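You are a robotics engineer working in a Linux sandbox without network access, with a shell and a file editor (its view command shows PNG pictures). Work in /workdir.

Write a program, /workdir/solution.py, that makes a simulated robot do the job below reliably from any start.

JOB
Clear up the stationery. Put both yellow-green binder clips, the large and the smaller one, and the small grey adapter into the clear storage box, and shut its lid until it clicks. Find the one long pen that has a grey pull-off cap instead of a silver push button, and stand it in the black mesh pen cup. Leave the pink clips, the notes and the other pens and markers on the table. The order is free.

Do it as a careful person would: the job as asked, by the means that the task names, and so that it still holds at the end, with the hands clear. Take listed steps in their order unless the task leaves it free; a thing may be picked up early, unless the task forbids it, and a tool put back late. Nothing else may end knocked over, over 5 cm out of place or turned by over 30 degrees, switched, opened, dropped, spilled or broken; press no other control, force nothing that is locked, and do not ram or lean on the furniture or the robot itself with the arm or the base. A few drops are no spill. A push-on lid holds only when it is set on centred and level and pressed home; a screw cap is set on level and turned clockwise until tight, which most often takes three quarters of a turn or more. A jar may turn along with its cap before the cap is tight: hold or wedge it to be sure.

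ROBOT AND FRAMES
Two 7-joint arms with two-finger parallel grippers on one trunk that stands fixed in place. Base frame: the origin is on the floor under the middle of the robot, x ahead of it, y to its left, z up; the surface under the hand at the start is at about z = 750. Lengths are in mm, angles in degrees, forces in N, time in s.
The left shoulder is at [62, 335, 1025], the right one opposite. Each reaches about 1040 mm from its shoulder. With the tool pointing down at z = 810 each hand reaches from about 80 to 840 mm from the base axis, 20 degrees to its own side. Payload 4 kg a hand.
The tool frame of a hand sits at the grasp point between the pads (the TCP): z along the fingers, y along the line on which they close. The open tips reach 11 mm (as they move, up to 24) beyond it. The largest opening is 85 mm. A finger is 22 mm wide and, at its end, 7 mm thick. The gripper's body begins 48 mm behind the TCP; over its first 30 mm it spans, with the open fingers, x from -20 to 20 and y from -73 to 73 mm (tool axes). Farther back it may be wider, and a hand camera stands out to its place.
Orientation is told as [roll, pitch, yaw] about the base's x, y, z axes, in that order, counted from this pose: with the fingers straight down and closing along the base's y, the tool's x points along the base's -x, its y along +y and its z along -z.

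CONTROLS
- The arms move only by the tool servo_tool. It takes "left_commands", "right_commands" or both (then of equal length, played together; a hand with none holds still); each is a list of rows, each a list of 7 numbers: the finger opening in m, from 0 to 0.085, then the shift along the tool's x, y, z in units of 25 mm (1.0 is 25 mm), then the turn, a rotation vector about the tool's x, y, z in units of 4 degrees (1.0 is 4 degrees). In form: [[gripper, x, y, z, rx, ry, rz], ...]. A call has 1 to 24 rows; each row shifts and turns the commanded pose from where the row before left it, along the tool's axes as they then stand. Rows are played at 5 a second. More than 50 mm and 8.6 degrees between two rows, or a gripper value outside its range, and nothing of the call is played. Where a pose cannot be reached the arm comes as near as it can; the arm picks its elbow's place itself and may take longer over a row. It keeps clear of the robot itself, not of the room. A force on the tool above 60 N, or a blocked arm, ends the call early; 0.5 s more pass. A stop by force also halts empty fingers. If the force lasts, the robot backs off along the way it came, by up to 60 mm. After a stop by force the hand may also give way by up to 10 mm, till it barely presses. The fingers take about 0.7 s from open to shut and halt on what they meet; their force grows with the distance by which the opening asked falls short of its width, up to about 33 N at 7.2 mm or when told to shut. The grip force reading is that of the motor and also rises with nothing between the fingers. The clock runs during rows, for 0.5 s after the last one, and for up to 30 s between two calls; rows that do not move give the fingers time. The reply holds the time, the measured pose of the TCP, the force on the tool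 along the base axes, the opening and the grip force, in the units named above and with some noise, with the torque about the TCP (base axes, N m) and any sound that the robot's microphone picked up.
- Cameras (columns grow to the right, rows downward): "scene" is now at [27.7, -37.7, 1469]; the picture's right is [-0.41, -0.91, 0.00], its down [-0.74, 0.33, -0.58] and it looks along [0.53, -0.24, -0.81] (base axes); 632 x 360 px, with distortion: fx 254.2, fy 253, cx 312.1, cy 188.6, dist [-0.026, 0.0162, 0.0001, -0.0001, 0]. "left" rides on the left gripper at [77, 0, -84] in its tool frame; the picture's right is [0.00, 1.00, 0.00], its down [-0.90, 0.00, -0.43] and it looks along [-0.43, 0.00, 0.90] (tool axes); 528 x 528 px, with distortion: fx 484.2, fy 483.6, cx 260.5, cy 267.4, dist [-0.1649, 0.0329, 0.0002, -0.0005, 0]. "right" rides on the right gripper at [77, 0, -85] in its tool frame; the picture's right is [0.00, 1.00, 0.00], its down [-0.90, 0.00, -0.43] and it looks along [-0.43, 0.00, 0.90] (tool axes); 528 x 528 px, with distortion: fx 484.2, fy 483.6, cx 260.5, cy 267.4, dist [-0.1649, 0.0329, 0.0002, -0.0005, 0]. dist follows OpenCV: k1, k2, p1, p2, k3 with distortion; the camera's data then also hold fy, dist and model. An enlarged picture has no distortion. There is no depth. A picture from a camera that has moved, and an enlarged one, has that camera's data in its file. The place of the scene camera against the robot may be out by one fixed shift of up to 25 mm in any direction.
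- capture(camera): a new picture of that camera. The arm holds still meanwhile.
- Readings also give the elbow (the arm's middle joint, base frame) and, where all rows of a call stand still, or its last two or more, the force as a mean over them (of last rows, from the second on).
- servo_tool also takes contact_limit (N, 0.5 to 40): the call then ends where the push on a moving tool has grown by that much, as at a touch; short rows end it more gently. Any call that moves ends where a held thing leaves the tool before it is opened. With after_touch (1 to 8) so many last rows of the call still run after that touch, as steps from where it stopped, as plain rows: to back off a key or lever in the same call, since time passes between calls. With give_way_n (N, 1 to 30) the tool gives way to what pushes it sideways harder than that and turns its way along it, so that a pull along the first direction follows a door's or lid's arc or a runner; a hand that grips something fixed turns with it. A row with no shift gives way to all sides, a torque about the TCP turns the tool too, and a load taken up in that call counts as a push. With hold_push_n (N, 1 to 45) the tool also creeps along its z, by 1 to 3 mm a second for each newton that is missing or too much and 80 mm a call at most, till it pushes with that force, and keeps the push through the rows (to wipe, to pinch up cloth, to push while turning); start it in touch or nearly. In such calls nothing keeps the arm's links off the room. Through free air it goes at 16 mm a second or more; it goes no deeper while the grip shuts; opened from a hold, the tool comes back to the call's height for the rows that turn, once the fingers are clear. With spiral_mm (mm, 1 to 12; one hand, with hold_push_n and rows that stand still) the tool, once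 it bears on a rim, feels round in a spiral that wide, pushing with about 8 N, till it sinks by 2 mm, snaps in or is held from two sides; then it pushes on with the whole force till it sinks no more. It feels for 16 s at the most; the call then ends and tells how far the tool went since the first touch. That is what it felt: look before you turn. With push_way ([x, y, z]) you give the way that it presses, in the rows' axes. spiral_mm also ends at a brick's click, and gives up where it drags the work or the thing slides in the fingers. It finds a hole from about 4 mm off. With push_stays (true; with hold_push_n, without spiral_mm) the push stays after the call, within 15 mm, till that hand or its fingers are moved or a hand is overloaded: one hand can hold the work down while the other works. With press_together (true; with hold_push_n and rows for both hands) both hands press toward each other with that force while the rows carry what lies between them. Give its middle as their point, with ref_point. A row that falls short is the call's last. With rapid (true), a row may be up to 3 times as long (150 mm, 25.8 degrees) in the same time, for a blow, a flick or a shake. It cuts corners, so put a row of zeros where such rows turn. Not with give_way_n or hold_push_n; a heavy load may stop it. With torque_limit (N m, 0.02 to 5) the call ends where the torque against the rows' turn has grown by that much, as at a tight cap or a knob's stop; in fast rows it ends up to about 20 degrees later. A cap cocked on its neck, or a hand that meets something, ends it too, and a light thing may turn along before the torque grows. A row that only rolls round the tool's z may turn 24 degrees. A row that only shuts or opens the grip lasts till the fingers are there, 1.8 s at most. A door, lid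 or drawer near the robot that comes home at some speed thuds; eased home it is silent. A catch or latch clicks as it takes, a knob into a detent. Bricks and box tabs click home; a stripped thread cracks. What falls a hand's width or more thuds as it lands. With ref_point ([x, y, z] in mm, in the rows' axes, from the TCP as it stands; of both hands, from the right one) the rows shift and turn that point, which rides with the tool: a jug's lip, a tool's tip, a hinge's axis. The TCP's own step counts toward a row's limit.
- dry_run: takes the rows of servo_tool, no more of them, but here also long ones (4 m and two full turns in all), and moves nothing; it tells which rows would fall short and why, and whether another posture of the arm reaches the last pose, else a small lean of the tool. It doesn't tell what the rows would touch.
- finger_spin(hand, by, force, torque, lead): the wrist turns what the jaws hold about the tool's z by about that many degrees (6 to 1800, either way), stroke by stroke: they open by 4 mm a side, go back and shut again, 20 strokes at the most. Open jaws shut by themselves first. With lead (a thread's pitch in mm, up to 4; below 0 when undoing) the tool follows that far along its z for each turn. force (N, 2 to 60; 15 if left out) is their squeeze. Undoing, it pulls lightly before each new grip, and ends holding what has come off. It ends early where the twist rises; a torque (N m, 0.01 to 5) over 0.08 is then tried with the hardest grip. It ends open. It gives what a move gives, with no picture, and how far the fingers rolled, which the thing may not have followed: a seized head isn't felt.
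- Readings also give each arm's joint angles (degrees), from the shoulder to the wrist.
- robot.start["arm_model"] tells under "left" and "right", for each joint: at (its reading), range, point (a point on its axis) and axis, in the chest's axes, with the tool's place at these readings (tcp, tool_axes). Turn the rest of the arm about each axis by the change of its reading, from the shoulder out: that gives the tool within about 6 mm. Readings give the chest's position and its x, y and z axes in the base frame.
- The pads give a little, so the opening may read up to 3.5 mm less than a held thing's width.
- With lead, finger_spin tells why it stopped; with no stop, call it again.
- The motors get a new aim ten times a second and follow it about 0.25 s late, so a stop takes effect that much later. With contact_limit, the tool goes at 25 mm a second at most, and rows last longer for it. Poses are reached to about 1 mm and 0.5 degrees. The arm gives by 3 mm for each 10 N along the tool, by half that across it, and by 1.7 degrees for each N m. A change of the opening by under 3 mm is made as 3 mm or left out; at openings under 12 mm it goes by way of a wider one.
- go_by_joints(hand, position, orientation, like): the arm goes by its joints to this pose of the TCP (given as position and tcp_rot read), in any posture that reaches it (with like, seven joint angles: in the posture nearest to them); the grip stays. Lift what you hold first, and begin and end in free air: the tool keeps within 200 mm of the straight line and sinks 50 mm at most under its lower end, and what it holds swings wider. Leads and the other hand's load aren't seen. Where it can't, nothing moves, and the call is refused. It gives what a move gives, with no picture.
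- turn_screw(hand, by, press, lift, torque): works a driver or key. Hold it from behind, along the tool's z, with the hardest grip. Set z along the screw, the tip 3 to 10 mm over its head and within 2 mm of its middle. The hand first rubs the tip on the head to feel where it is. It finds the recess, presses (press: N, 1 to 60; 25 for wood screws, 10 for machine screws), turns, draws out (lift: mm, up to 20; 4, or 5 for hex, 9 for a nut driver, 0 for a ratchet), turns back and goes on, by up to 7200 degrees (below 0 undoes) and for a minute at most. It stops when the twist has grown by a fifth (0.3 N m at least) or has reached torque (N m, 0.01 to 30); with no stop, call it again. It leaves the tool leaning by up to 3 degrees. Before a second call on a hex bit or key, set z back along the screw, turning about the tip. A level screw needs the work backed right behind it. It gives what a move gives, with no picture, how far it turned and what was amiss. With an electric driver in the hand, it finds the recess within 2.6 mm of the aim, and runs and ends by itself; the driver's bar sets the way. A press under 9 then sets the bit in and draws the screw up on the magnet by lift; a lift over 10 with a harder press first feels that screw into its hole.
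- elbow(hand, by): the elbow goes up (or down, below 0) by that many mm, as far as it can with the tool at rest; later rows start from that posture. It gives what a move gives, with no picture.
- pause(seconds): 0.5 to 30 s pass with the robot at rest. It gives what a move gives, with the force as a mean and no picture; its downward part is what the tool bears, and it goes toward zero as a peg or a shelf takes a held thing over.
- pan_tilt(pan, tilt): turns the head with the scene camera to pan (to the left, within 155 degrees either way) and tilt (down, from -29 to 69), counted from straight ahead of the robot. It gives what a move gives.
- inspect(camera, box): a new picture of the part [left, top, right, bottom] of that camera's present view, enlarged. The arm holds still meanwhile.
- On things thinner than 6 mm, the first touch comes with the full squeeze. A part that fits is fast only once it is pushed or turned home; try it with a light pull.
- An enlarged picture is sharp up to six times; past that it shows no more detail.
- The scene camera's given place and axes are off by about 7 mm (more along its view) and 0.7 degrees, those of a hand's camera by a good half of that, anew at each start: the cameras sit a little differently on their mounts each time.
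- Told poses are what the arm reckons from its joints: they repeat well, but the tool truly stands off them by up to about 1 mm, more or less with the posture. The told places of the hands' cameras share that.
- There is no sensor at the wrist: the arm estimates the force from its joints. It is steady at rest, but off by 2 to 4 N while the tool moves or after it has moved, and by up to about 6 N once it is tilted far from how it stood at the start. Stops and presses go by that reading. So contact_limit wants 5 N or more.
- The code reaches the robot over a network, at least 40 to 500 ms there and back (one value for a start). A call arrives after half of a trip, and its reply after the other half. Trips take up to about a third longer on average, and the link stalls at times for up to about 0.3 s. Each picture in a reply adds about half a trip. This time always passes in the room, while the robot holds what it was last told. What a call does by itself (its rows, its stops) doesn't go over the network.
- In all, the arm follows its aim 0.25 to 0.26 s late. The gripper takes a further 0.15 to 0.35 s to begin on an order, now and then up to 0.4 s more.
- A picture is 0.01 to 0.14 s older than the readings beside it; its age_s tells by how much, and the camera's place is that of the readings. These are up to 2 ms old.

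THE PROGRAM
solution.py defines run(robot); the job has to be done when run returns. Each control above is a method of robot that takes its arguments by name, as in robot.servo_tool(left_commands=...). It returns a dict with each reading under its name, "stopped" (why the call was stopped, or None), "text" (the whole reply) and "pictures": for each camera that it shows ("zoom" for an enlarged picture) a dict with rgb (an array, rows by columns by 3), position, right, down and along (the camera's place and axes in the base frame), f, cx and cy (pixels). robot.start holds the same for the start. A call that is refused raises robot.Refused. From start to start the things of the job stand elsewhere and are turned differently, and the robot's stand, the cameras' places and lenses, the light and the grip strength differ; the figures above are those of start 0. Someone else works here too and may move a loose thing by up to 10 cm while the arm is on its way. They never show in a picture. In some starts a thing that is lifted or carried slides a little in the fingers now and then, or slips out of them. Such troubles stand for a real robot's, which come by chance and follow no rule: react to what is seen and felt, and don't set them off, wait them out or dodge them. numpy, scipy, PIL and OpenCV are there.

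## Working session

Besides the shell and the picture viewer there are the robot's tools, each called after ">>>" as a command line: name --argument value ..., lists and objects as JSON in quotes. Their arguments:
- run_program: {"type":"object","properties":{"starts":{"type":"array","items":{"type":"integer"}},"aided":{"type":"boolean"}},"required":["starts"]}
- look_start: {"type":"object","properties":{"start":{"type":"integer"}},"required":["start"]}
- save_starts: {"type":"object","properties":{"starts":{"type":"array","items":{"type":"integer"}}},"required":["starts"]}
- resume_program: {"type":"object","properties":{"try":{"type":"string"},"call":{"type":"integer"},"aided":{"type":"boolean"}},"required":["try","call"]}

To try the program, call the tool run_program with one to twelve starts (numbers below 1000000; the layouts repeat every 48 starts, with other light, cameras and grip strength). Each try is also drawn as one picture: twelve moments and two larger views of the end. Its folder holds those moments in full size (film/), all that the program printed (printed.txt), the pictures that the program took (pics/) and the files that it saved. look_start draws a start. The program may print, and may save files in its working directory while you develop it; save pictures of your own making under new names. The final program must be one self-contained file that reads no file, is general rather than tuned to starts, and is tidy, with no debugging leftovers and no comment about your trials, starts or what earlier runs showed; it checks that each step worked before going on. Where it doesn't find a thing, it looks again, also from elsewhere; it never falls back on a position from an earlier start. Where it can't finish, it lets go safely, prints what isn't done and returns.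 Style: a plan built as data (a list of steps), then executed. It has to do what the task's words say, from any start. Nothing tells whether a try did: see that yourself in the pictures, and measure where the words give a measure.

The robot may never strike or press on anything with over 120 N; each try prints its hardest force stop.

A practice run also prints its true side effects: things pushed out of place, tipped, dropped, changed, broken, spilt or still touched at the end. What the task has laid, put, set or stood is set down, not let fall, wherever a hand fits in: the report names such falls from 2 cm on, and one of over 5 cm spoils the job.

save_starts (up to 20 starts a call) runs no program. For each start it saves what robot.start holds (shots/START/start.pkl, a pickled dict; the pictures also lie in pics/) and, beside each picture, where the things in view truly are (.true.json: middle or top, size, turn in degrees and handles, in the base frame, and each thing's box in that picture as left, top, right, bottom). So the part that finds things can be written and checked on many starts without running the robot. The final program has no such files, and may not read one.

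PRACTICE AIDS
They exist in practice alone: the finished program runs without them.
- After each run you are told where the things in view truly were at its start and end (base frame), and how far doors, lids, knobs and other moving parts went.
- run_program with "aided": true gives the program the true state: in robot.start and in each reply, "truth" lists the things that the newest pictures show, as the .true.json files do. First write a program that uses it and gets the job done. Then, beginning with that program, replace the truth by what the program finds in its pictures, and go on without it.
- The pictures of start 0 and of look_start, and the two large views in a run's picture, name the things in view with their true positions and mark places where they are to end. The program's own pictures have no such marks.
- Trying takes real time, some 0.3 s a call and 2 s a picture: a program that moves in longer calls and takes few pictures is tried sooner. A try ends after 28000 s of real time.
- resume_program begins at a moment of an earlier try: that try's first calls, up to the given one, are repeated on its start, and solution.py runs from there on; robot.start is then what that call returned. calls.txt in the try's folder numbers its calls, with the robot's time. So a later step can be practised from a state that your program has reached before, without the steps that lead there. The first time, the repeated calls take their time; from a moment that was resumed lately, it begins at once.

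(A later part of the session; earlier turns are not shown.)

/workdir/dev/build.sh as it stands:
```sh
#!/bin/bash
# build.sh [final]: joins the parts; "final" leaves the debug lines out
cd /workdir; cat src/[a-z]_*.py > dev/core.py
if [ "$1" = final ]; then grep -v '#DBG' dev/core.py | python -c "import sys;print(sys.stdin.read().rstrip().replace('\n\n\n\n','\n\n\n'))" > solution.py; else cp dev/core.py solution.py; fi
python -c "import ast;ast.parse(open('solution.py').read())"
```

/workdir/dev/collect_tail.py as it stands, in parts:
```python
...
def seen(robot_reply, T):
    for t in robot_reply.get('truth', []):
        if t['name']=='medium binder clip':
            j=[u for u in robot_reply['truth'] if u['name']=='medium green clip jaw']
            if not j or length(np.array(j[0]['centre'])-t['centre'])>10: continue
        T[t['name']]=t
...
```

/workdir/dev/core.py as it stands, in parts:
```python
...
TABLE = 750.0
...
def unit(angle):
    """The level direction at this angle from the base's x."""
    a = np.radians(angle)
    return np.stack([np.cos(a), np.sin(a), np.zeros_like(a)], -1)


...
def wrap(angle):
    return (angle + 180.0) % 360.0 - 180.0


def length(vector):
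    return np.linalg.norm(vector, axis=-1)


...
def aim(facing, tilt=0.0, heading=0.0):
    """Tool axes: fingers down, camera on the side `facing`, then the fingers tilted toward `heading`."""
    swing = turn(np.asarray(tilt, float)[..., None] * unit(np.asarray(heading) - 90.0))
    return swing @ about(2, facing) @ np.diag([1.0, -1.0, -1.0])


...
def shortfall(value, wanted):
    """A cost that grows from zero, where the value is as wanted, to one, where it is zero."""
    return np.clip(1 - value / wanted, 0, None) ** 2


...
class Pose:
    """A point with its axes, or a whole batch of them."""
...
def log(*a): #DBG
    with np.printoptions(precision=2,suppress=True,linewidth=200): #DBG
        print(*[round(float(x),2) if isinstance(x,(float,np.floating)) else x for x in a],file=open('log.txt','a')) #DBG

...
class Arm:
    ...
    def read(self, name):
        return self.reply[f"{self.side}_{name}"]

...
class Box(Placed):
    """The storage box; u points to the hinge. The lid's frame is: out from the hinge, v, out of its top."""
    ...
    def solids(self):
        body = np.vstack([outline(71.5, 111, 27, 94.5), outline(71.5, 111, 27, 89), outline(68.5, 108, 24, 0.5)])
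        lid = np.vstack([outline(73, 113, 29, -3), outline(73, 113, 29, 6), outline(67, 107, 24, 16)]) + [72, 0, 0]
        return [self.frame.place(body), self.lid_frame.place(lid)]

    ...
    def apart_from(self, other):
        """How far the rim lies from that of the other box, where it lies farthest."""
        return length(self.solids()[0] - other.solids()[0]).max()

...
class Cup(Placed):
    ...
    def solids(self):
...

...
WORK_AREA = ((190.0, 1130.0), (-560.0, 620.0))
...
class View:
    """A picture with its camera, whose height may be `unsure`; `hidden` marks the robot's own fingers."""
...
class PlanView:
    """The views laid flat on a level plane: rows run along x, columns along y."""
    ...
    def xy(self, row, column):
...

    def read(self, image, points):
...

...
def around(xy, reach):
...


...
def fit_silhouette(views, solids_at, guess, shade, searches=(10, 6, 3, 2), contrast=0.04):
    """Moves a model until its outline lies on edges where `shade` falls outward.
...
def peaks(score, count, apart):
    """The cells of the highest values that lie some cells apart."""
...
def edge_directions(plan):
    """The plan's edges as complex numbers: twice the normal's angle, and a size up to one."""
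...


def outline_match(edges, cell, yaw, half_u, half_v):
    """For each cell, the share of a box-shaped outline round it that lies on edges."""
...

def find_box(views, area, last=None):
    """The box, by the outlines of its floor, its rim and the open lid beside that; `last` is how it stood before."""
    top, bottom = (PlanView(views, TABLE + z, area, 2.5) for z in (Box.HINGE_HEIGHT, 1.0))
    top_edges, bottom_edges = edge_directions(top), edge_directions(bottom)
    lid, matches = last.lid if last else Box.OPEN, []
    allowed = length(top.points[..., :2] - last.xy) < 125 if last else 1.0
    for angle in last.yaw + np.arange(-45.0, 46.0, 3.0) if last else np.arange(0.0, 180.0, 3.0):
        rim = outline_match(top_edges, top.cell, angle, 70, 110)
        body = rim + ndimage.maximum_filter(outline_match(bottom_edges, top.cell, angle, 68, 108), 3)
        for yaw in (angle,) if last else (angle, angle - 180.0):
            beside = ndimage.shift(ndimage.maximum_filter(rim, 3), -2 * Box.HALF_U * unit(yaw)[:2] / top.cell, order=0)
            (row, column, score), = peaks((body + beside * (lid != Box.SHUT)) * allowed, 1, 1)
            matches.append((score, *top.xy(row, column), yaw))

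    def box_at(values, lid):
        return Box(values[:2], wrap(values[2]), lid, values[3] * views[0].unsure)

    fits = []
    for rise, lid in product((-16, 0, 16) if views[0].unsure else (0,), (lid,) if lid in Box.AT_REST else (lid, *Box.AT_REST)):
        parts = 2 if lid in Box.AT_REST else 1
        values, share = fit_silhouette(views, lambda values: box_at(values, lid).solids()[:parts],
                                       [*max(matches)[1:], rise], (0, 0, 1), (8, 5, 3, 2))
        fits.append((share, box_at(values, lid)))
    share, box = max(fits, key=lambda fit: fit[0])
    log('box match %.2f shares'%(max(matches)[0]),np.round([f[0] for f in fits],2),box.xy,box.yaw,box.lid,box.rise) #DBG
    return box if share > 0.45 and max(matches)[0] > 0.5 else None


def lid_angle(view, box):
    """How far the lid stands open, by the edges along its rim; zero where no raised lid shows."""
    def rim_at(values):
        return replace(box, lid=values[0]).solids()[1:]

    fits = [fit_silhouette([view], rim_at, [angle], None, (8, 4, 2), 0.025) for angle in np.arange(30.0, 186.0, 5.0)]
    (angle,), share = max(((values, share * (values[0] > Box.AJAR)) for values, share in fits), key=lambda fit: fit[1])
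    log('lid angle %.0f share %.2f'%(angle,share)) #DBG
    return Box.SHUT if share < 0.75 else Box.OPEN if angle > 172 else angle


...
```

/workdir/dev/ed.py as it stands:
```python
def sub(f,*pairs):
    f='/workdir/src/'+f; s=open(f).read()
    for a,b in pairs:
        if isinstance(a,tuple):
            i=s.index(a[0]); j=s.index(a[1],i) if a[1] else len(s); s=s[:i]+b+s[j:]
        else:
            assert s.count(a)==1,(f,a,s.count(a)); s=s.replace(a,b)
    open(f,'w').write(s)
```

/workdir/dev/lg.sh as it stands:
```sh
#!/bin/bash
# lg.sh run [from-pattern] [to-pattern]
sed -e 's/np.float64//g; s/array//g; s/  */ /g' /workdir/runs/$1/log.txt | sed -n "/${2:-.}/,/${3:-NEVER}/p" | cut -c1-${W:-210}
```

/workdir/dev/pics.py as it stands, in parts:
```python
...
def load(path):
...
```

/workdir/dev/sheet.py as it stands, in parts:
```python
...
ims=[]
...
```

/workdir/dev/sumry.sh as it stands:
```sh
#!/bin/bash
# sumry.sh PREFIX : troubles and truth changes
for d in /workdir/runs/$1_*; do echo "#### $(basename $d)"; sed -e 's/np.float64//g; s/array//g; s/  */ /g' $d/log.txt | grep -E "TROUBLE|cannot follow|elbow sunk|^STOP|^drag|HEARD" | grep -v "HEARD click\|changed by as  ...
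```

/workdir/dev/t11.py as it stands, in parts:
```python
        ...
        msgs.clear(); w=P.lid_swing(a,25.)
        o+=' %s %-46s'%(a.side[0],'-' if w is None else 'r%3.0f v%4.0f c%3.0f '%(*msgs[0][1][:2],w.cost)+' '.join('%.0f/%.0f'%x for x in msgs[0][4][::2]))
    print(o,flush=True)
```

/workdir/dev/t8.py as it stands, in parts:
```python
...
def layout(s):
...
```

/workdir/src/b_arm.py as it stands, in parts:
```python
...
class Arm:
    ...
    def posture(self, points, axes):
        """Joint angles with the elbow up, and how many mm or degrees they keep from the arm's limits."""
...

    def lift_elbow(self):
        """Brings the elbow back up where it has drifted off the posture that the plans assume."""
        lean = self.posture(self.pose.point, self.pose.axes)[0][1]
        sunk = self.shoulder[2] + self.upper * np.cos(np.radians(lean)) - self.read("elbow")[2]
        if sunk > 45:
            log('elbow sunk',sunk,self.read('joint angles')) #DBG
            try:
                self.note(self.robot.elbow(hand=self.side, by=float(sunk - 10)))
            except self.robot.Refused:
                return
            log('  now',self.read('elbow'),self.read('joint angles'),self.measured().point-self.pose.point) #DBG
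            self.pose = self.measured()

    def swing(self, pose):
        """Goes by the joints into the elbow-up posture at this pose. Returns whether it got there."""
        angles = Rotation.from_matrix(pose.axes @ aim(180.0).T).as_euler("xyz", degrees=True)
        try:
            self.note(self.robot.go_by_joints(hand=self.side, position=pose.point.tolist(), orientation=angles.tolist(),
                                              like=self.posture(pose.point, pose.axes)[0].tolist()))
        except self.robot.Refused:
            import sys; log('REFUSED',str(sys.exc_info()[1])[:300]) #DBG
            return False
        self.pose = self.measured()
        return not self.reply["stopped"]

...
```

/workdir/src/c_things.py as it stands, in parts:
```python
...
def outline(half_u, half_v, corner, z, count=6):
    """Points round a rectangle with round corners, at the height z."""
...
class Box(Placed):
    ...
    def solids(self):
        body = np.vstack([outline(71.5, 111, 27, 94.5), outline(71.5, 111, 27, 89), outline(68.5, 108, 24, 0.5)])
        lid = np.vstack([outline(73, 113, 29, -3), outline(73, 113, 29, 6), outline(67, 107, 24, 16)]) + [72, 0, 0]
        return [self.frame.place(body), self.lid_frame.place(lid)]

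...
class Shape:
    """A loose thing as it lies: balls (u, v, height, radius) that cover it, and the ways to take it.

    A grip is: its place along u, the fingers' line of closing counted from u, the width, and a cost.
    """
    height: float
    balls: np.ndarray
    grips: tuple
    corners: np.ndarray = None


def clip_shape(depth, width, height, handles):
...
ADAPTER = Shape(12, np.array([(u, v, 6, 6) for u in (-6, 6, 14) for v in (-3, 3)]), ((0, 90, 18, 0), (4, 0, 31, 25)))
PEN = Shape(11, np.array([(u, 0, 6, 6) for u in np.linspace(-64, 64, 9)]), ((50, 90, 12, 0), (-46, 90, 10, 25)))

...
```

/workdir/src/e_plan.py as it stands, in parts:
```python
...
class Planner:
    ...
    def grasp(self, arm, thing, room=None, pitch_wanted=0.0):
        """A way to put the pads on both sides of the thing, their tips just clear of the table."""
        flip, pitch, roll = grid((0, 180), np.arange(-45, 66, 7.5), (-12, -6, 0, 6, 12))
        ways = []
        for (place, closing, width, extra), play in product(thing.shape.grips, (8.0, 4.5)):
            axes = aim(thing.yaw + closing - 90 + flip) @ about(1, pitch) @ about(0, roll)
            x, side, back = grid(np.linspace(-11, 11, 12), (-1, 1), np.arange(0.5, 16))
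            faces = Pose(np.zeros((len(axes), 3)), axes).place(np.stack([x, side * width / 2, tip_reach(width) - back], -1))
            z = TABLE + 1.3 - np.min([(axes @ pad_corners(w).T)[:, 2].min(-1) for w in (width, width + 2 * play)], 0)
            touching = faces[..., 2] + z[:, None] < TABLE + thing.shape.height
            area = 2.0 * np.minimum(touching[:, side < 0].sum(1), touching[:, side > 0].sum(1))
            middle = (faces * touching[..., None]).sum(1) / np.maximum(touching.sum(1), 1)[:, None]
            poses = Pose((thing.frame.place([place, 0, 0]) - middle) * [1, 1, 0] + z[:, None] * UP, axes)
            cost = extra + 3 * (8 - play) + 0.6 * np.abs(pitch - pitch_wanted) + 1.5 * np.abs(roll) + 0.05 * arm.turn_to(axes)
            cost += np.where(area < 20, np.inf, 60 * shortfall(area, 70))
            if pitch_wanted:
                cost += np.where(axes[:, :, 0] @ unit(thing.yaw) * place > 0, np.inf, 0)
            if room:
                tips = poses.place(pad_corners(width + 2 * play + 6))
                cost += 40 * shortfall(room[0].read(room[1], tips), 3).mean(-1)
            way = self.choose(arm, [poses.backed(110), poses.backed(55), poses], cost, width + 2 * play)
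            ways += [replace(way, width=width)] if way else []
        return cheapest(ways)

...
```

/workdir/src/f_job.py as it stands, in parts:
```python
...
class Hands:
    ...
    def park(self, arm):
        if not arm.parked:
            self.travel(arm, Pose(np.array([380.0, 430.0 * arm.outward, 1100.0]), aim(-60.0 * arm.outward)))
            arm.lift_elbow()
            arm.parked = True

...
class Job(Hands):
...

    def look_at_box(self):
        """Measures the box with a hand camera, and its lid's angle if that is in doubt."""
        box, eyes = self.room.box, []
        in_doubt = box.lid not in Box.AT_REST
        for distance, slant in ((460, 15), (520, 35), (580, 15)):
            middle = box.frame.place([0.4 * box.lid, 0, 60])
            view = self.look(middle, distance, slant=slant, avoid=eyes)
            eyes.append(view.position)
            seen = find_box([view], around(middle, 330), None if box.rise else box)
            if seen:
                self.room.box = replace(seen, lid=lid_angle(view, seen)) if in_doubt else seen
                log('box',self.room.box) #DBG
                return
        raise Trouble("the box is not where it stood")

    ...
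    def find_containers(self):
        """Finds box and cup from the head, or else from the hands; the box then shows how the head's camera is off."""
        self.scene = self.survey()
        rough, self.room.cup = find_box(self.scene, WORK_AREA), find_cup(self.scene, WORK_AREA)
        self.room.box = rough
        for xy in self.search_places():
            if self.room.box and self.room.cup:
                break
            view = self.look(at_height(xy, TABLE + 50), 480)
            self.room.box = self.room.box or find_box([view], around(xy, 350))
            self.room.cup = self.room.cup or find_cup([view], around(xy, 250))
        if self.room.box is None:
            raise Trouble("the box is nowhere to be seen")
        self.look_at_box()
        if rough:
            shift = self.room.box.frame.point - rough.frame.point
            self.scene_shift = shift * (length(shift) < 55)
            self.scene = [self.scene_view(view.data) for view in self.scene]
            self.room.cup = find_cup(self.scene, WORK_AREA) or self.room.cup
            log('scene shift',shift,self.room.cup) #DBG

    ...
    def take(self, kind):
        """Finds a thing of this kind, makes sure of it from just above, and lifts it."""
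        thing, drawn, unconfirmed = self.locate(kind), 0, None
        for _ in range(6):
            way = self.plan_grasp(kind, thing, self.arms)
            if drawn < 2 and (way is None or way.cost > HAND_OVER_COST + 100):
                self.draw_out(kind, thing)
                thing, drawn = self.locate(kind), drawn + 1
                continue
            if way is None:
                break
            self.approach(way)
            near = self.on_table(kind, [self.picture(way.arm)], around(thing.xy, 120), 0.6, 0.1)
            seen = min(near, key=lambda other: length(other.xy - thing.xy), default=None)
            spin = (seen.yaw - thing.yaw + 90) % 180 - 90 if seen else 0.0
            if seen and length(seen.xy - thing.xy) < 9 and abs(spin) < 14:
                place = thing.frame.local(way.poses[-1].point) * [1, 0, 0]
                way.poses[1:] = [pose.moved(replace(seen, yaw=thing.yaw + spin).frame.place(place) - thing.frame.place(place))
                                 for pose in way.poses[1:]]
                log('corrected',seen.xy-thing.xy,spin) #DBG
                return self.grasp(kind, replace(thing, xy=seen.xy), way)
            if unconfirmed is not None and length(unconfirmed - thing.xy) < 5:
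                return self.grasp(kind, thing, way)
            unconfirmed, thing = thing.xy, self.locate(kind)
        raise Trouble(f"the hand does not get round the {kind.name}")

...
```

```bash
cd /workdir/dev && cat pics.py; cat ../runs/013_start55/pics/011_zoom.json | head -30 | tr -d '\n ' | cut -c1-600; echo; ls ../runs/013_start55/pics | grep -c true; cd .. && python dev/sheet.py viz/a.png 3 0.6 - runs/013_start55/pics/01[1-5]_zoom.png
```

```text
import json,cv2,numpy as np
def load(path):
    d=json.load(open(path[:-4]+'.json')); d['rgb']=cv2.imread(path)[:,:,::-1].copy()
    for k in('position','right','down','along'): d[k]=np.array(d[k],float)
    return d
def project(d,P):
    Q=P-d['position']; z=Q@d['along']; x=Q@d['right']/z; y=Q@d['down']/z
    if 'dist' in d:
        k1,k2,p1,p2,k3=d['dist']; r=x*x+y*y; g=1+r*(k1+r*(k2+r*k3))
        x,y=x*g+2*p1*x*y+p2*(r+2*x*x),y*g+p1*(r+2*y*y)+2*p2*x*y
    return np.stack([d['f']*x+d['cx'],d.get('fy',d['f'])*y+d['cy']],-1)
def plane(d,o,a,b,ra,rb,s,grid=20):
    A,B=np.meshgrid(np.arange(ra[0],ra[1],1/s),np.arange(rb[0],rb[1],1/s))
    uv=project(d,np.array(o)+A[...,None]*np.array(a)+B[...,None]*np.array(b)).astype(np.float32)
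    im=cv2.remap(d['rgb'],uv[...,0],uv[...,1],cv2.INTER_CUBIC)[:,:,::-1].copy()
    if grid:
        ov=im.copy()
        for x in range(-400,400,grid):
            if ra[0]<=x<ra[1]: cv2.line(ov,(int((x-ra[0])*s),0),(int((x-ra[0])*s),9999),(0,255,255),1); cv2.putText(im,str(x),(int((x-ra[0])*s)+2,12),0,.35,(0,255,0))
            if rb[0]<=x<rb[1]: cv2.line(ov,(0,int((x-rb[0])*s)),(9999,int((x-rb[0])*s)),(0,255,255),1); cv2.putText(im,str(x),(2,int((x-rb[0])*s)-2),0,.35,(0,255,0))
        im=cv2.addWeighted(im,.75,ov,.25,0)
    return im

def mosaic(pics,z=752,x=(180,1150),y=(-600,650),s=1.0):
    X,Y=np.meshgrid(np.arange(x[1],x[0],-1/s),np.arange(y[1],y[0],-1/s),indexing='ij')
    P=np.stack([X,Y,np.full_like(X,z)],-1); out=np.zeros(X.shape+(3,),np.uint8); best=np.zeros(X.shape)
    for d in pics:
        uv=project(d,P).astype(np.float32); h,w=d['rgb'].shape[:2]
        m=np.minimum(np.minimum(uv[...,0],w-1-uv[...,0]),np.minimum(uv[...,1],h-1-uv[...,1]))
        im=cv2.remap(d['rgb'],uv[...,0],uv[...,1],cv2.INTER_LINEAR); k=m>best; out[k]=im[k]; best[k]=m[k]
    return out
{"position":[39.6,-0.0,1473.1],"right":[-0.0006,-1.0,0.0],"down":[-0.788,0.0005,-0.6156],"along":[0.6156,-0.0004,-0.788],"f":728.1,"cx":-63.1,"cy":-1.4,"age_s":0.048}

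0
```

View /workdir/viz/a.png

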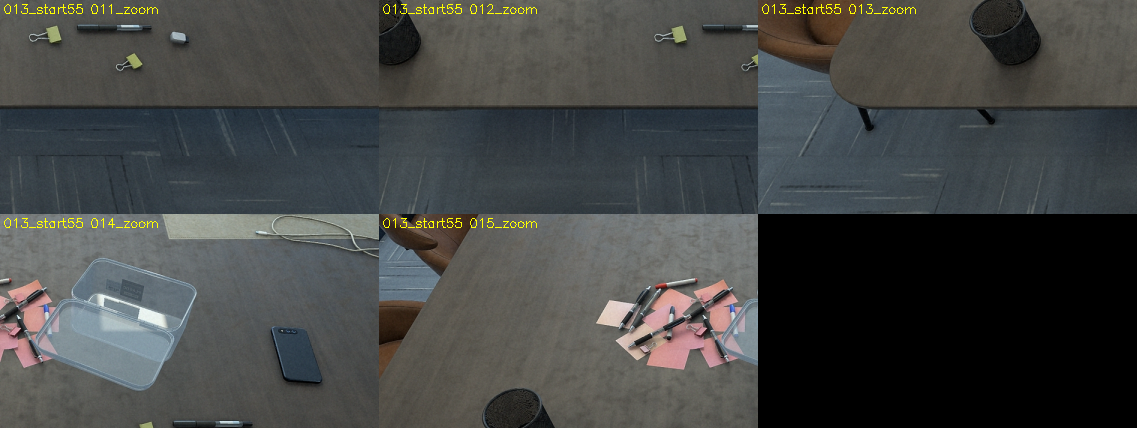

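```bash
cd /workdir/dev && cat > e1.py <<'E'
from ed import sub
sub('d_vision.py',(("def find_box(views","def lid_angle"),'''def box_guesses(views, area, last):
    """Places and turns at which the outlines of a box's floor, its rim and the open lid beside that lie on edges."""
    top, bottom = (PlanView(views, TABLE + z, area, 2.5) for z in (Box.HINGE_HEIGHT, 1.0))
    top_edges, bottom_edges = edge_directions(top), edge_directions(bottom)
    allowed, matches = length(top.points[..., :2] - last.xy) < 125 if last else 1.0, []
    for angle in last.yaw + np.arange(-45.0, 46.0, 3.0) if last else np.arange(0.0, 180.0, 3.0):
        rim = outline_match(top_edges, top.cell, angle, 70, 110)
        body = rim + ndimage.maximum_filter(outline_match(bottom_edges, top.cell, angle, 68, 108), 3)
        for yaw in (angle,) if last else (angle, angle - 180.0):
            beside = ndimage.shift(ndimage.maximum_filter(rim, 3), -2 * Box.HALF_U * unit(yaw)[:2] / top.cell, order=0)
            score = (body + beside * (last is None or last.lid != Box.SHUT)) * allowed
            matches += [(match, Box(top.xy(row, column), yaw)) for row, column, match in peaks(score, 3, 20)]
    guesses = []
    for match, box in sorted(matches, key=lambda pair: -pair[0])[:200]:
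        if match > 0.5 and all(box.apart_from(other) > 60 for _, other in guesses):
            guesses.append((match, box))
    return guesses[:2 if last else 5]


def find_box(views, area, last=None):
    """The box whose outline fits best, or None; `last` is how it stood before."""
    def box_at(values, lid):
        return Box(values[:2], wrap(values[2]), lid, values[3] * views[0].unsure)

    lids = (Box.OPEN,) if last is None else (last.lid,) if last.lid in Box.AT_REST else (last.lid, *Box.AT_REST)
    fits = []
    for (match, guess), rise, lid in product(box_guesses(views, area, last), (-14, 0, 14, 28) if views[0].unsure else (0,), lids):
        parts = 2 if lid in Box.AT_REST else 1
        start = guess.xy + (views[0].position[:2] - guess.xy) * rise / (views[0].position[2] - TABLE)
        values, share = fit_silhouette(views, lambda values: box_at(values, lid).solids()[:parts],
                                       [*start, guess.yaw, rise], (0, 0, 1), (8, 5, 3, 2))
        fits.append((match + share, share, box_at(values, lid)))
    merit, share, box = max(fits, key=lambda fit: fit[0], default=(0.0, 0.0, None))
    log('box',*(['merit %.2f share %.2f'%(merit,share),box.xy,box.yaw,box.lid,box.rise,'next',max([f[0] for f in fits if f[2].apart_from(box)>50],default=0.)] if box else [])) #DBG
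    return box if share > 0.4 and merit > (1.1 if last else 1.7 if views[0].unsure else 2.3) else None


'''))
E
python e1.py && ./build.sh && cat > t14.py <<'E'
import core,glob,re,sys,time
from core import *
from pics import load
msgs=[]; core.log=lambda *a:msgs.append(a)
for d in sorted(glob.glob('../runs/'+sys.argv[1]+'_*')):
    L=open(d+'/log.txt').read()
    t=np.array(re.search(r'TRUTH \S* storage box \[([^\]]*)\]',L)[1].split(),float)
    V=[View(load(f),unsure=True) for f in sorted(glob.glob(d+'/pics/*_zoom.png'))[:5]]
    t0=time.time(); b=find_box(V,WORK_AREA); m=msgs[-1]
    o='%s scene %s err %s %.0f rise %.0f next %.2f %.0fs'%(d[8:],m[1],(m[2]-t[:2]).round(),wrap(m[3]-t[3]),m[5],m[7],time.time()-t0)
    z=int(sorted(glob.glob(d+'/pics/*_zoom.png'))[4][-12:-9])
    f=[f for f in sorted(glob.glob(d+'/pics/*t.png')) if int(f.split('/')[-1][:3])>z][10 if '013_start55' in d else 0]
    b=find_box([View(load(f))],around(t[:2]+73*unit(t[3])[:2],330)); m=msgs[-1]
    print(o,'| hand',m[1],(m[2]-t[:2]).round(),'%.0f next %.2f'%(wrap(m[3]-t[3]),m[7]),flush=True)
E
export OMP_NUM_THREADS=1 OPENBLAS_NUM_THREADS=1; (python t14.py '01[12]' > m1.txt & python t14.py 013 > m2.txt; wait); cat m1.txt m2.txt
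```

```text
011_start1 scene merit 2.48 share 0.94 err [-5.  9.] -1 rise 13 next 2.09 5s | hand merit 2.68 share 0.61 [-1. -4.] 1 next 2.29
011_start16 scene merit 2.51 share 1.00 err [9. 6.] 0 rise 17 next 1.89 5s | hand merit 3.15 share 1.00 [0. 1.] 0 next 2.79
011_start22 scene merit 2.54 share 0.94 err [-10.  -2.] -0 rise 33 next 2.20 4s | hand merit 2.78 share 0.72 [-6. -6.] -0 next 2.32
011_start25 scene merit 2.17 share 0.98 err [-18.  12.] -1 rise 37 next 1.74 5s | hand merit 2.65 share 0.60 [ 8. -1.] -1 next 2.38
012_start16 scene merit 2.52 share 1.00 err [9. 6.] 0 rise 17 next 1.87 5s | hand merit 3.12 share 1.00 [0. 1.] 0 next 2.82
012_start2 scene merit 2.51 share 0.95 err [-13.   3.] 0 rise 18 next 1.79 4s | hand merit 2.72 share 0.58 [2. 0.] 1 next 2.45
012_start3 scene merit 2.57 share 0.91 err [-0. -4.] 0 rise 20 next 2.09 5s | hand merit 2.70 share 0.60 [5. 0.] 1 next 2.52
012_start4 scene merit 2.69 share 0.97 err [-15.   7.] -0 rise 9 next 2.00 4s | hand merit 2.97 share 0.76 [-3. -3.] 0 next 2.45
012_start5 scene merit 2.90 share 0.90 err [-8. 13.] 1 rise 18 next 1.97 4s | hand merit 2.63 share 0.48 [ 4. -3.] -1 next 2.55
012_start6 scene merit 2.55 share 1.00 err [-7.  1.] 1 rise 37 next 2.21 4s | hand merit 3.06 share 0.89 [-0.  3.] 0 next 2.71
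012_start7 scene merit 2.29 share 0.91 err [-7.  3.] 2 rise 26 next 1.98 5s | hand merit 3.20 share 0.94 [-1.  6.] 1 next 2.78
012_start8 scene merit 2.55 share 0.93 err [-22.  12.] 0 rise 16 next 1.71 4s | hand merit 2.90 share 0.71 [  2. -10.] -1 next 2.31
013_start55 scene merit 2.08 share 0.85 err [-23.  -9.] 2 rise 38 next 1.86 5s | hand merit 2.38 share 0.48 [-1. -3.] 1 next 2.25
013_start58 scene merit 2.73 share 0.91 err [-5. 10.] 0 rise 42 next 2.43 4s | hand merit 3.31 share 0.94 [ 4. -3.] 0 next 2.90
013_start59 scene merit 2.82 share 1.00 err [-35.  -9.] -1 rise 13 next 1.97 5s | hand merit 2.73 share 0.53 [-1. -5.] 0 next 2.31
013_start60 scene merit 2.81 share 0.97 err [8. 8.] 1 rise 21 next 2.15 5s | hand merit 2.53 share 0.50 [ 5. -2.] 0 next 2.10
013_start61 scene merit 2.51 share 0.97 err [-25.   6.] 0 rise 35 next 2.27 4s | hand merit 2.96 share 0.84 [-1.  1.] -0 next 2.44
013_start62 scene merit 2.26 share 0.99 err [-17.  15.] 0 rise 34 next 1.59 4s | hand merit 2.55 share 0.51 [ 4. -4.] 0 next 2.54
013_start63 scene merit 2.75 share 1.00 err [-31. -10.] -1 rise 28 next 1.96 5s | hand merit 2.79 share 0.78 [8. 1.] 1 next 2.38
013_start65 scene merit 2.62 share 0.93 err [-26.  14.] 0 rise 30 next 2.02 4s | hand merit 2.78 share 0.55 [-3.  7.] 1 next 2.43
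013_start66 scene merit 2.54 share 0.92 err [-12.   7.] 0 rise 10 next 1.57 4s | hand merit 2.68 share 0.52 [2. 3.] 1 next 2.51
013_start67 scene merit 2.76 share 0.92 err [-16.  -6.] -0 rise 26 next 2.37 5s | hand merit 3.20 share 0.86 [-7. -3.] -1 next 2.74
```

```bash
cd /workdir/dev && cat > e1.py <<'E'
from ed import sub
sub('d_vision.py',
("        return Box(values[:2], wrap(values[2]), lid, values[3] * views[0].unsure)\n","        return Box(values[:2], wrap(values[2]), lid, values[3])\n"),
("(-14, 0, 14, 28) if views[0].unsure else (0,), lids)","(-36, -18, 0, 18, 36) if views[0].unsure else (0,), lids)"),
("    return box if share > 0.4 and merit > (1.1 if last else 1.7 if views[0].unsure else 2.3) else None\n",
"""    if share < 0.5 or merit < (1.2 if last else 1.8 if views[0].unsure else 2.5) or abs(box.rise) > (65 if views[0].unsure else 20):
        return None
    return box if views[0].unsure else replace(box, rise=0.0)
"""))
E
python e1.py && ./build.sh && sed -i "s/'%.0f next %.2f'%(wrap(m\[3\]-t\[3\]),m\[7\])/'%.0f rise %.0f next %.2f'%(wrap(m[3]-t[3]),m[5],m[7])/" t14.py; export OMP_NUM_THREADS=1 OPENBLAS_NUM_THREADS=1; (python t14.py '01[12]' > m1.txt & python t14.py 013 > m2.txt; wait); cat m1.txt m2.txt | sed 's/merit //g; s/share //g; s/_start/ /'
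```

```text
011 1 scene 2.48 0.94 err [-5.  9.] -1 rise 13 next 2.10 5s | hand 2.99 0.92 [ 0. -3.] 1 rise 9 next 2.36
011 16 scene 2.51 1.00 err [9. 6.] 0 rise 17 next 2.04 5s | hand 3.15 1.00 [0. 1.] 0 rise -1 next 2.79
011 22 scene 2.56 0.96 err [-12.  -1.] -0 rise 35 next 2.36 5s | hand 3.03 0.97 [-6. -5.] -0 rise 8 next 2.31
011 25 scene 2.17 0.98 err [-20.  12.] -1 rise 38 next 1.77 6s | hand 3.05 1.00 [ 4. -2.] -1 rise 7 next 2.58
012 16 scene 2.52 1.00 err [9. 6.] 0 rise 17 next 2.05 6s | hand 3.12 1.00 [0. 1.] 0 rise -1 next 2.81
012 2 scene 2.51 0.95 err [-13.   3.] 0 rise 18 next 2.14 6s | hand 3.14 1.00 [-1. -3.] 0 rise 7 next 2.61
012 3 scene 2.57 0.91 err [-0. -4.] 0 rise 20 next 2.17 6s | hand 3.10 1.00 [ 2. -4.] 0 rise 8 next 2.75
012 4 scene 2.68 0.96 err [-16.   7.] -0 rise 10 next 2.00 6s | hand 3.22 1.00 [-3. -2.] 0 rise 7 next 2.53
012 5 scene 2.89 0.89 err [-9. 13.] 1 rise 18 next 2.61 5s | hand 3.15 1.00 [-2.  5.] -1 rise 12 next 2.68
012 6 scene 2.55 1.00 err [-7.  1.] 1 rise 36 next 2.23 5s | hand 3.17 1.00 [0. 4.] 0 rise 3 next 2.79
012 7 scene 2.29 0.91 err [-6.  3.] 2 rise 26 next 1.98 6s | hand 3.20 0.94 [-1.  6.] 1 rise -1 next 2.77
012 8 scene 2.55 0.93 err [-24.  12.] 0 rise 18 next 2.19 5s | hand 3.18 1.00 [ 3. -9.] -1 rise 8 next 2.33
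013 55 scene 2.08 0.85 err [-24.  -8.] 0 rise 40 next 1.86 6s | hand 2.86 0.96 [-5.  2.] 0 rise 11 next 2.30
013 58 scene 2.73 0.92 err [-5. 10.] 0 rise 42 next 2.57 5s | hand 3.34 0.97 [ 4. -3.] 0 rise 2 next 2.92
013 59 scene 2.82 1.00 err [-35.  -9.] -1 rise 13 next 2.39 5s | hand 3.16 0.97 [-2. -3.] 0 rise 10 next 2.34
013 60 scene 2.81 0.97 err [8. 8.] 1 rise 21 next 2.51 6s | hand 2.86 0.83 [ 7. -1.] -0 rise 11 next 2.25
013 61 scene 2.52 0.97 err [-25.   6.] 0 rise 35 next 2.27 6s | hand 3.11 0.98 [-2.  5.] -1 rise 7 next 2.49
013 62 scene 2.26 0.99 err [-17.  15.] 0 rise 34 next 1.59 6s | hand 3.04 1.00 [-1. -3.] 0 rise 10 next 2.77
013 63 scene 2.75 1.00 err [-31. -10.] -1 rise 28 next 2.28 6s | hand 3.00 1.00 [8. 1.] 1 rise 4 next 2.60
013 65 scene 2.62 0.93 err [-26.  14.] 0 rise 30 next 2.30 6s | hand 3.20 0.98 [-5.  7.] 0 rise 10 next 2.48
013 66 scene 2.52 0.90 err [-9.  6.] 0 rise 7 next 2.04 5s | hand 3.16 1.00 [-1. -3.] -1 rise 10 next 2.53
013 67 scene 2.75 0.91 err [-16.  -6.] -0 rise 26 next 2.48 6s | hand 3.33 0.99 [-6. -2.] -1 rise 6 next 2.65
```

```bash
cd /workdir; W=220 dev/lg.sh 013_start63 "STEP stand" | grep -v "^camera"; W=220 dev/lg.sh 013_start65 "STEP stand" | grep -v "^camera";  W=220 dev/lg.sh 013_start61 "STEP stand" | grep -v "^camera"
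```

```text
== STEP stand the capped pen in the cup 242.7
see capped pen [(([ 477., -227.]), 90, 11, 0.97)]
 TRUTH storage box lid [ 651. -133. 855. -0. 0.]
see capped pen [(([ 469.4, -234.4]), 90, 11, 1.0)]
approach left [ 467.77 -175.58 777.42] [-87.51 45.31 -81.55] cost 23.47 open 28.0 t 252.5
see capped pen [(([ 471.5, -231.8]), 90, 11, 0.97)]
corrected [2.1 2.6] 0.0
lowered None [ 0.53 -0.42 0.18] [1.5, -0.3, 1.8] w 28.4
grip 10.8 of 12 31.2 [1.7, -0.1, 1.9]
STOP left stopped in row 4 (left hand): the held thing left the tool; the commanded pose is now the [-0.22 -0.1 0.21] [0.1, 0.1, 1.1] 0.0
TROUBLE stand the capped pen in the cup the thing slipped out of the fingers
 TRUTH capped pen [ 467. -212. 755. 3. 90.]
see capped pen [(([ 465.32, -209.62]), 92, 11, 0.98)]
see capped pen [(([ 465.46, -212.03]), 93, 11, 0.99)]
approach left [ 462.87 -154.9 777.43] [-87.4 37.5 -87.4] cost 8.47 open 28.0 t 280.0
see capped pen [(([ 466.21, -209.51]), 93, 11, 0.96)]
corrected [0.75 2.52] 0.41
lowered None [ 1.29 -0.7 0.57] [-0.3, -0.4, 0.3] w 27.6
grip 12.7 of 12 30.9 [0.3, 0.5, 1.7]
STOP left stopped in row 4 (left hand): the held thing left the tool; the commanded pose is now the [-0.45 0.05 -0.97] [0.1, -0.1, 0.1] 0.0
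TROUBLE stand the capped pen in the cup the thing slipped out of the fingers
 TRUTH capped pen [ 467. -195. 755. 1. 90.]
see capped pen [(([ 465.64, -189.14]), 91, 11, 0.92)]
see capped pen [(([ 465.85, -194.2 ]), 92, 11, 0.98)]
approach left [ 463.88 -137.05 777.43] [-88.03 37.5 -88.03] cost 7.18 open 28.0 t 305.3
see capped pen [(([ 467.65, -191.6 ]), 90, 11, 0.97)]
corrected [1.8 2.6] -1.97
lowered None [0.15 0.42 0.07] [-0.6, -1.7, 0.7] w 27.6
grip 12.7 of 12 31.0 [-0.9, -1.5, 0.7]
 TRUTH capped pen [576. 327. 968. 112. 53.] in tool [33.81 0.96 55.32] model [31.69 1.97 52.59]
cup [0.88 0.3 0.29 0. 0.92 0.87] [497.72 397.54]
approach left [480.04 409.81 882.15] [140. 52.5 -40. ] cost 5.02 open 13.7 t 329.5
 TRUTH capped pen [ 498. 395. 842. -107. 0.] in tool [35.6 -0.99 54.56] model [31.69 1.97 52.59]
lowered None [0.16 0.79 0.15] [-1.2, -0.3, 0.0] w 12.7
 TRUTH capped pen [ 496. 395. 819. -107. 0.]
see capped pen []
== STEP take the hands clear 356.4
== STEP stand the capped pen in the cup 194.7
see capped pen [(([ 422.5, -280. ]), 90, 11, 0.97)]
 TRUTH storage box lid [ 596. -196. 855. -0. 0.]
see capped pen [(([ 422.7, -281.7]), 90, 11, 0.96)]
approach right [ 422.7 -332.56 778.14] [90. 22.5 90. ] cost 47.32 open 26.0 t 198.7
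see capped pen [(([ 420.9, -281.5]), 90, 11, 0.03)]
see capped pen [(([ 422.6, -281.9]), 90, 11, 0.98)]
approach left [ 419.62 -230.46 780.21] [-89.21 14.12 -31.55] cost 47.14 open 28.0 t 224.2
see capped pen [(([ 423.2, -278.4]), 90, 11, 0.03)]
lowered None [-0.22 -0.14 0.79] [0.2, 0.3, 1.0] w 28.1
grip 0.0 of 12 15.0 [-2.3, 0.3, 4.9]
TROUBLE stand the capped pen in the cup the fingers closed to 0 mm, not to the 12 mm of the capped pen
see capped pen [(([ 423.7, -282.7]), 90, 11, 0.98)]
approach right [ 423.7 -334.52 778.02] [90. 30. 90.] cost 47.21 open 26.0 t 219.1
see capped pen [(([ 422.2, -278.3]), 90, 11, 0.9)]
corrected [-1.5 4.4] 0.0
lowered None [ 0.5 -0.18 -0.22] [1.4, 0.3, -0.8] w 26.0
grip 10.0 of 10 25.0 [1.5, 0.4, -0.6]
 TRUTH capped pen [542. 76. 979. -33. 121.] in tool [26.22 -0.6 43.06] model [33.37 -0. 45.84]
cup [0. 0.76 0.73 0.37 0. 0.82] [455.91 100.86]
approach right [459.73 79.18 876.82] [-80. 60. 100.] cost 5.41 open 11.0 t 268.1
 TRUTH capped pen [ 456. 103. 851. -153. 179.] in tool [26.86 -0.51 43.68] model [33.37 -0. 45.84]
lowered None [ 0.27 0.32 -0.12] [3.3, 0.2, -1.1] w 9.5
 TRUTH capped pen [ 455. 105. 830. -154. 180.]
see capped pen []
== STEP take the hands clear 288.9
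== STEP stand the capped pen in the cup 213.7
see capped pen [(([ 472.5, -180.5]), 90, 11, 0.99)]
 TRUTH storage box lid [763. -51. 855. -0. 0.]
see capped pen [(([ 469.7, -181.6]), 90, 11, 1.0)]
approach left [ 469.7 -124.41 777.43] [-90. 37.5 -90. ] cost 7.4 open 28.0 t 223.0
see capped pen [(([ 470.3, -181.1]), 90, 11, 0.95)]
corrected [0.6 0.5] 0.0
lowered None [-0.6 0.01 -0.13] [0.2, 0.9, 2.8] w 27.6
grip 12.8 of 12 29.9 [0.0, 1.0, 3.4]
 TRUTH capped pen [682. 371. 964. 116. 52.] in tool [34.19 -0.11 55.34] model [31.71 -0. 52.61]
cup [0.86 0.85 0.32 0.23 0. 0.81] [618.3 438.59]
approach left [599.74 449.31 882.19] [150. 52.5 -30. ] cost 4.81 open 13.8 t 245.3
 TRUTH capped pen [620. 438. 838. -84. 1.] in tool [34.47 0.15 55.97] model [31.71 -0. 52.61]
lowered None [-0.04 -0.41 -0.39] [2.1, 0.6, 2.1] w 10.4
 TRUTH capped pen [620. 414. 816. -85. 22.]
see capped pen [(([839.7 , 72.86]), 178, 11, 0.03)]
== STEP take the hands clear 268.6
```

```bash
cd /workdir; cat > dev/inhand.py <<'E'
import sys,glob,re,numpy as np
for d in sorted(glob.glob('/workdir/runs/'+sys.argv[1]+'_*')):
    out=[]
    for l in open(d+'/log.txt'):
        m=re.match(r'\s+TRUTH (\S*) ([a-z ]+) \[([^\]]*)\](.*)',l)
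        if m and 'in tool' in m[4]:
            a,b=[np.array(x.split(),float) for x in re.findall(r'\[([^\]]*)\]',m[4])]
            out.append('%s%s%s'%(m[2][0],(a-b).round().astype(int).tolist(),'t'+m[3].split()[4] if m[2][0]=='c' else ''))
    print(d[14:].replace('_start',' '),' '.join(out).replace(', ',','))
E
python dev/inhand.py '01[123]'; fs=""; for r in 013_start63 013_start65 013_start61 012_start3 012_start5 011_start1 013_start67 012_start2; do z=$(ls runs/$r/pics/*_zoom.png | tail -5 | head -1); n=$(basename $z | cut -c1-3); f=$(ls runs/$r/pics/*t.png | awk -F/ -v n=$n 'substr($4,1,3)+0<n+0' | tail -1); fs="$fs $f"; done; python dev/sheet.py viz/a.png 4 0.6 - $fs
```

```text
011 1 m[1,0,2] l[1,0,0] a[-2,0,-2] c[3,-2,1]t82. c[2,-2,1]t1.
011 16 l[1,2,0] m[0,-1,4] a[3,-1,-2]
011 22 l[0,1,1] m[1,1,2] a[2,0,0] c[2,3,3]t52. c[2,1,3]t2.
011 25 m[-1,0,2] l[1,0,2] a[-5,2,1] c[2,0,3]t53. c[2,0,3]t0.
012 16 l[1,1,3] m[0,-2,2] a[4,-2,-1] c[3,2,1]t53. c[2,3,1]t1.
012 2 m[0,1,2] l[0,0,1] a[-5,1,-1] c[2,2,2]t53. c[3,1,3]t1.
012 3 m[1,0,1] l[0,1,2] a[1,5,-1] c[-3,0,-3]t89. c[-4,1,-2]t180.
012 4 l[2,0,1] m[2,1,2] a[-2,0,2] c[5,1,3]t52. c[5,2,2]t0.
012 5 l[2,0,3] m[0,0,1] a[-4,0,-1] c[3,1,3]t52. c[2,0,5]t1.
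012 6 m[1,1,3] l[2,1,0] a[-4,0,-1] c[3,1,4]t53. c[3,0,4]t0.
012 7 l[-1,0,0] m[0,0,1] a[-5,0,-2] c[3,2,2]t52. c[2,3,1]t0.
012 8 l[-1,0,1] m[0,0,3] a[-5,0,1] c[3,0,3]t53. c[2,0,3]t0.
013 55 m[1,0,1] l[-1,-1,1] l[0,-1,2] l[-1,-1,1] l[-1,-1,3] l[0,-1,2] l[0,-1,4] l[0,-1,3] a[-3,0,-1] a[-5,-1,-2] c[7,1,2]t83. c[7,1,0]t1.
013 58 l[1,0,1] m[0,0,2] a[-5,0,-1] c[1,1,3]t53. c[2,0,3]t0.
013 59 m[1,0,2] l[0,-1,0] a[3,-1,-2] c[2,0,3]t52. c[1,-1,3]t1.
013 60 l[-2,0,1] m[-1,-1,2] a[3,0,-1] c[5,2,3]t52. c[4,2,3]t1.
013 61 l[2,0,0] m[0,0,1] a[-4,0,-1] c[2,0,3]t52. c[3,0,3]t1.
013 62 l[0,-1,1] m[-1,0,3] a[-4,-1,0] c[4,1,5]t52. c[4,1,6]t1.
013 63 m[-1,0,2] l[-2,0,1] a[1,0,-1] c[2,-1,3]t53. c[4,-3,2]t0.
013 65 l[1,0,1] m[2,-1,2] a[4,0,0] c[-7,-1,-3]t121. c[-7,-1,-2]t179.
013 66 l[0,0,0] m[-1,0,2] a[2,0,-1] c[2,1,4]t52. c[2,-1,5]t1.
013 67 l[0,0,1] m[2,-1,1] a[-7,0,-2] c[3,1,3]t52. c[4,1,3]t1.
```

View /workdir/viz/a.png

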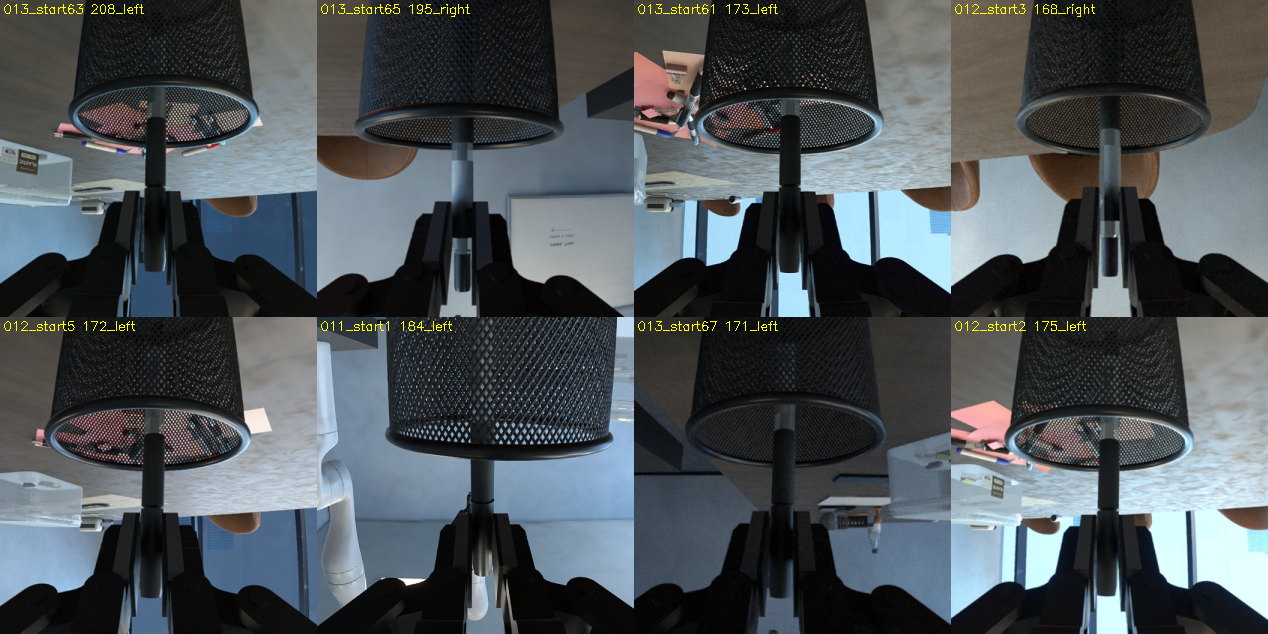

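```bash
cd /workdir/dev && cat > t15.py <<'E'
from t8 import *
import re
for d in sorted(glob.glob('../runs/'+sys.argv[1]+'_*')):
    s=int(d.split('start')[1])%48
    if s>29: continue
    R,T=layout(s); seen={}; o=[]
    for m in re.finditer(r'TRUTH \S* ([a-z ]+) \[([^\]]*)\]',open(d+'/log.txt').read()):
        seen.setdefault(m[1].strip(),np.array(m[2].split(),float))
    for n,v in seen.items():
        if n in T and length(v[:2]-T[n]['centre'][:2])>4: o.append((n,(v[:2]-T[n]['centre'][:2]).tolist()))
    if o: print(d,o)
E
python t15.py '01[0-3]'; grep -h -A1 "^DRY" ../runs/013*/log.txt | grep -v "^--\|^cannot" | sed 's/np.float64//g; s/array//g; s/  */ /g' | cut -c1-520; grep -h "REFUSED\|elbow sunk" ../runs/013*/log.txt | cut -c1-300
```

```text
DRY right [118.6, -31.8, 80.5, 85.0, 31.9, 99.2, 145.9] [ -1.45 6.48 -0. 84.12 0.1 89.2 -178.65] -> (([-18.01, 2.61, -0. , 93.89, -0. , 83.5 , 78.01]), (29.50368905447769)) right hand would fall short: row 3, 4, 5, 6, 7 (row 3: joint 6, 7 at its end (1 is at the shoulder); short by 13.0 mm and 28.0 degrees; another posture of the arm reaches the last pose)
DRY right [89.0, -14.9, 91.0, 94.3, 15.1, 85.7, 60.8] [-17.9 3.1 -0. 93.19 0.18 83.85 77.78] -> (([30.37, 43.13, -0. , 58.54, -0. , 78.33, 35.34]), (34.668823698683994)) right hand would fall short: row 4, 5 (row 4: joint 1 at its end (1 is at the shoulder); short by 47.0 mm and 1.0 degrees; another posture of the arm reaches the last pose)
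DRY left [157.5, -62.9, 97.3, 63.5, 37.7, 66.4, 43.0] [ 7.89 42.4 0. 61.71 -39.21 67.94 84.76] -> (([29.21, 40.99, 0. , 32.07, 1.22, 81.97, 27.25]), (21.99731735069588)) left hand would fall short: row 2, 3 (row 2: joint 1 at its end (1 is at the shoulder); short by 45.0 mm and 11.0 degrees; another posture of the arm reaches the last pose)
DRY right [152.1, -23.1, 130.3, 68.9, 21.5, 71.1, -39.7] [ 4.78 17.59 -0. 68.78 -1.69 68.69 -26.01] -> (([58.96, 32.49, -0. , 88.39, -0. , 47.12, 0. ]), (55.74414217154768)) right hand would fall short: row 4, 5 (row 4: joint 1 at its end (1 is at the shoulder); short by 184.0 mm and 26.0 degrees; another posture of the arm reaches the last pose)
elbow sunk 158.11 [109.8, -52.1, 57.8, 94.1, 46.0, 112.2, 15.7]
```

```bash
cd /workdir/dev && cat > e1.py <<'E'
from ed import sub
sub('c_things.py',
("np.vstack([outline(71.5, 111, 27, 94.5), outline(71.5, 111, 27, 89), outline(68.5, 108, 24, 0.5)])","np.vstack([outline(73, 112.5, 28, 94.5), outline(73, 112.5, 28, 89), outline(70, 109.5, 25, 0.5)])"),
("np.vstack([outline(73, 113, 29, -3), outline(73, 113, 29, 6), outline(67, 107, 24, 16)])","np.vstack([outline(74.5, 114.5, 30, -3), outline(74.5, 114.5, 30, 6), outline(68.5, 108.5, 25, 16)])"),
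('''    A grip is: its place along u, the fingers' line of closing counted from u, the width, and a cost.
''','''    A grip is: its place along u, the fingers' line of closing counted from u, the width, and a cost.
    Both pads have to reach below the height `waist`.
'''),
("    corners: np.ndarray = None\n","    corners: np.ndarray = None\n    waist: float = 7.0\n"),
("((50, 90, 12, 0), (-46, 90, 10, 25)))","((50, 90, 12, 0), (-46, 90, 10, 25)), waist=4.6)"))
sub('e_plan.py',
("            cost += np.where(area < 20, np.inf, 60 * shortfall(area, 70))\n",
"""            shallow = np.maximum(faces[:, side < 0, 2].min(1), faces[:, side > 0, 2].min(1)) + z > TABLE + thing.shape.waist
            cost += np.where((area < 20) | shallow, np.inf, 60 * shortfall(area, 70))
"""))
sub('b_arm.py',(("    def lift_elbow(self):","    def swing("),'''    def straighten(self):
        """Brings the arm back into the posture that the plans assume, where it has drifted far from that."""
        drift = np.abs(self.posture(self.pose.point, self.pose.axes)[0] - self.read("joint angles"))
        if drift.max() > 50:
            log('straighten',self.side,self.read('joint angles')) #DBG
            self.swing(self.pose)
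            log('  now',self.read('joint angles')) #DBG

'''))
sub('f_job.py',
("Pose(np.array([380.0, 430.0 * arm.outward, 1100.0]), aim(-60.0 * arm.outward)))\n            arm.lift_elbow()","Pose(np.array([430.0, 540.0 * arm.outward, 1100.0]), aim(-50.0 * arm.outward)))\n            arm.straighten()"),
('''    def look_at_box(self):
        """Measures the box with a hand camera, and its lid's angle if that is in doubt."""''','''    def look_at_box(self, afresh=False):
        """Measures the box with a hand camera, and its lid's angle if that is in doubt."""'''),
("None if box.rise else box)","None if afresh else box)"),
("        self.look_at_box()\n        if rough:","        self.look_at_box(afresh=rough is None)\n        if rough:"),
("(length(shift) < 55)","(length(shift) < 75)"),
("around(thing.xy, 120), 0.6, 0.1)","around(thing.xy, 120), 0.6, 0.0)"),
)
E
python e1.py && ./build.sh; sed -i 's/elbow sunk/straighten|REFUSED/' sumry.sh; sed -i "s/'%.0f\/%.0f'%x for/'%.0f\/%.0f'%tuple(x) for/" t11.py; export OMP_NUM_THREADS=1 OPENBLAS_NUM_THREADS=1; python t14.py 013 | sed 's/merit //g; s/share //g; s/_start/ /'
```

```text
013 55 scene 2.09 0.86 err [-15. -11.] 2 rise 31 next 1.79 6s | hand 2.78 0.88 [-5.  1.] 0 rise 7 next 2.41
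013 58 scene 2.75 0.94 err [15.  6.] -0 rise 22 next 2.49 5s | hand 3.34 0.96 [ 5. -4.] 0 rise -3 next 2.88
013 59 scene 2.82 1.00 err [-26. -12.] -0 rise 7 next 2.38 5s | hand 2.98 0.78 [-1. -3.] 0 rise 3 next 2.38
013 60 scene 2.81 0.97 err [13.  8.] 1 rise 17 next 2.40 5s | hand 2.83 0.81 [ 8. -1.] -0 rise 4 next 2.28
013 61 scene 2.54 1.00 err [-15.   6.] 0 rise 25 next 2.26 5s | hand 3.08 0.96 [-0.  4.] -1 rise 2 next 2.46
013 62 scene 2.19 0.91 err [-9. 14.] 0 rise 25 next 1.57 5s | hand 3.04 1.00 [-0. -4.] 0 rise 5 next 2.79
013 63 scene 2.74 1.00 err [-24. -12.] -1 rise 21 next 2.29 6s | hand 3.00 1.00 [8. 3.] 0 rise -1 next 2.60
013 65 scene 2.60 0.91 err [-20.  11.] 0 rise 24 next 2.24 5s | hand 3.12 0.90 [-5.  6.] 0 rise 5 next 2.48
013 66 scene 2.50 0.88 err [-5.  5.] 0 rise 4 next 1.57 5s | hand 3.15 1.00 [-1. -1.] -1 rise 6 next 2.69
013 67 scene 2.79 0.95 err [-10.  -8.] -0 rise 20 next 2.40 5s | hand 3.30 0.96 [-5. -1.] -1 rise 1 next 2.66
```

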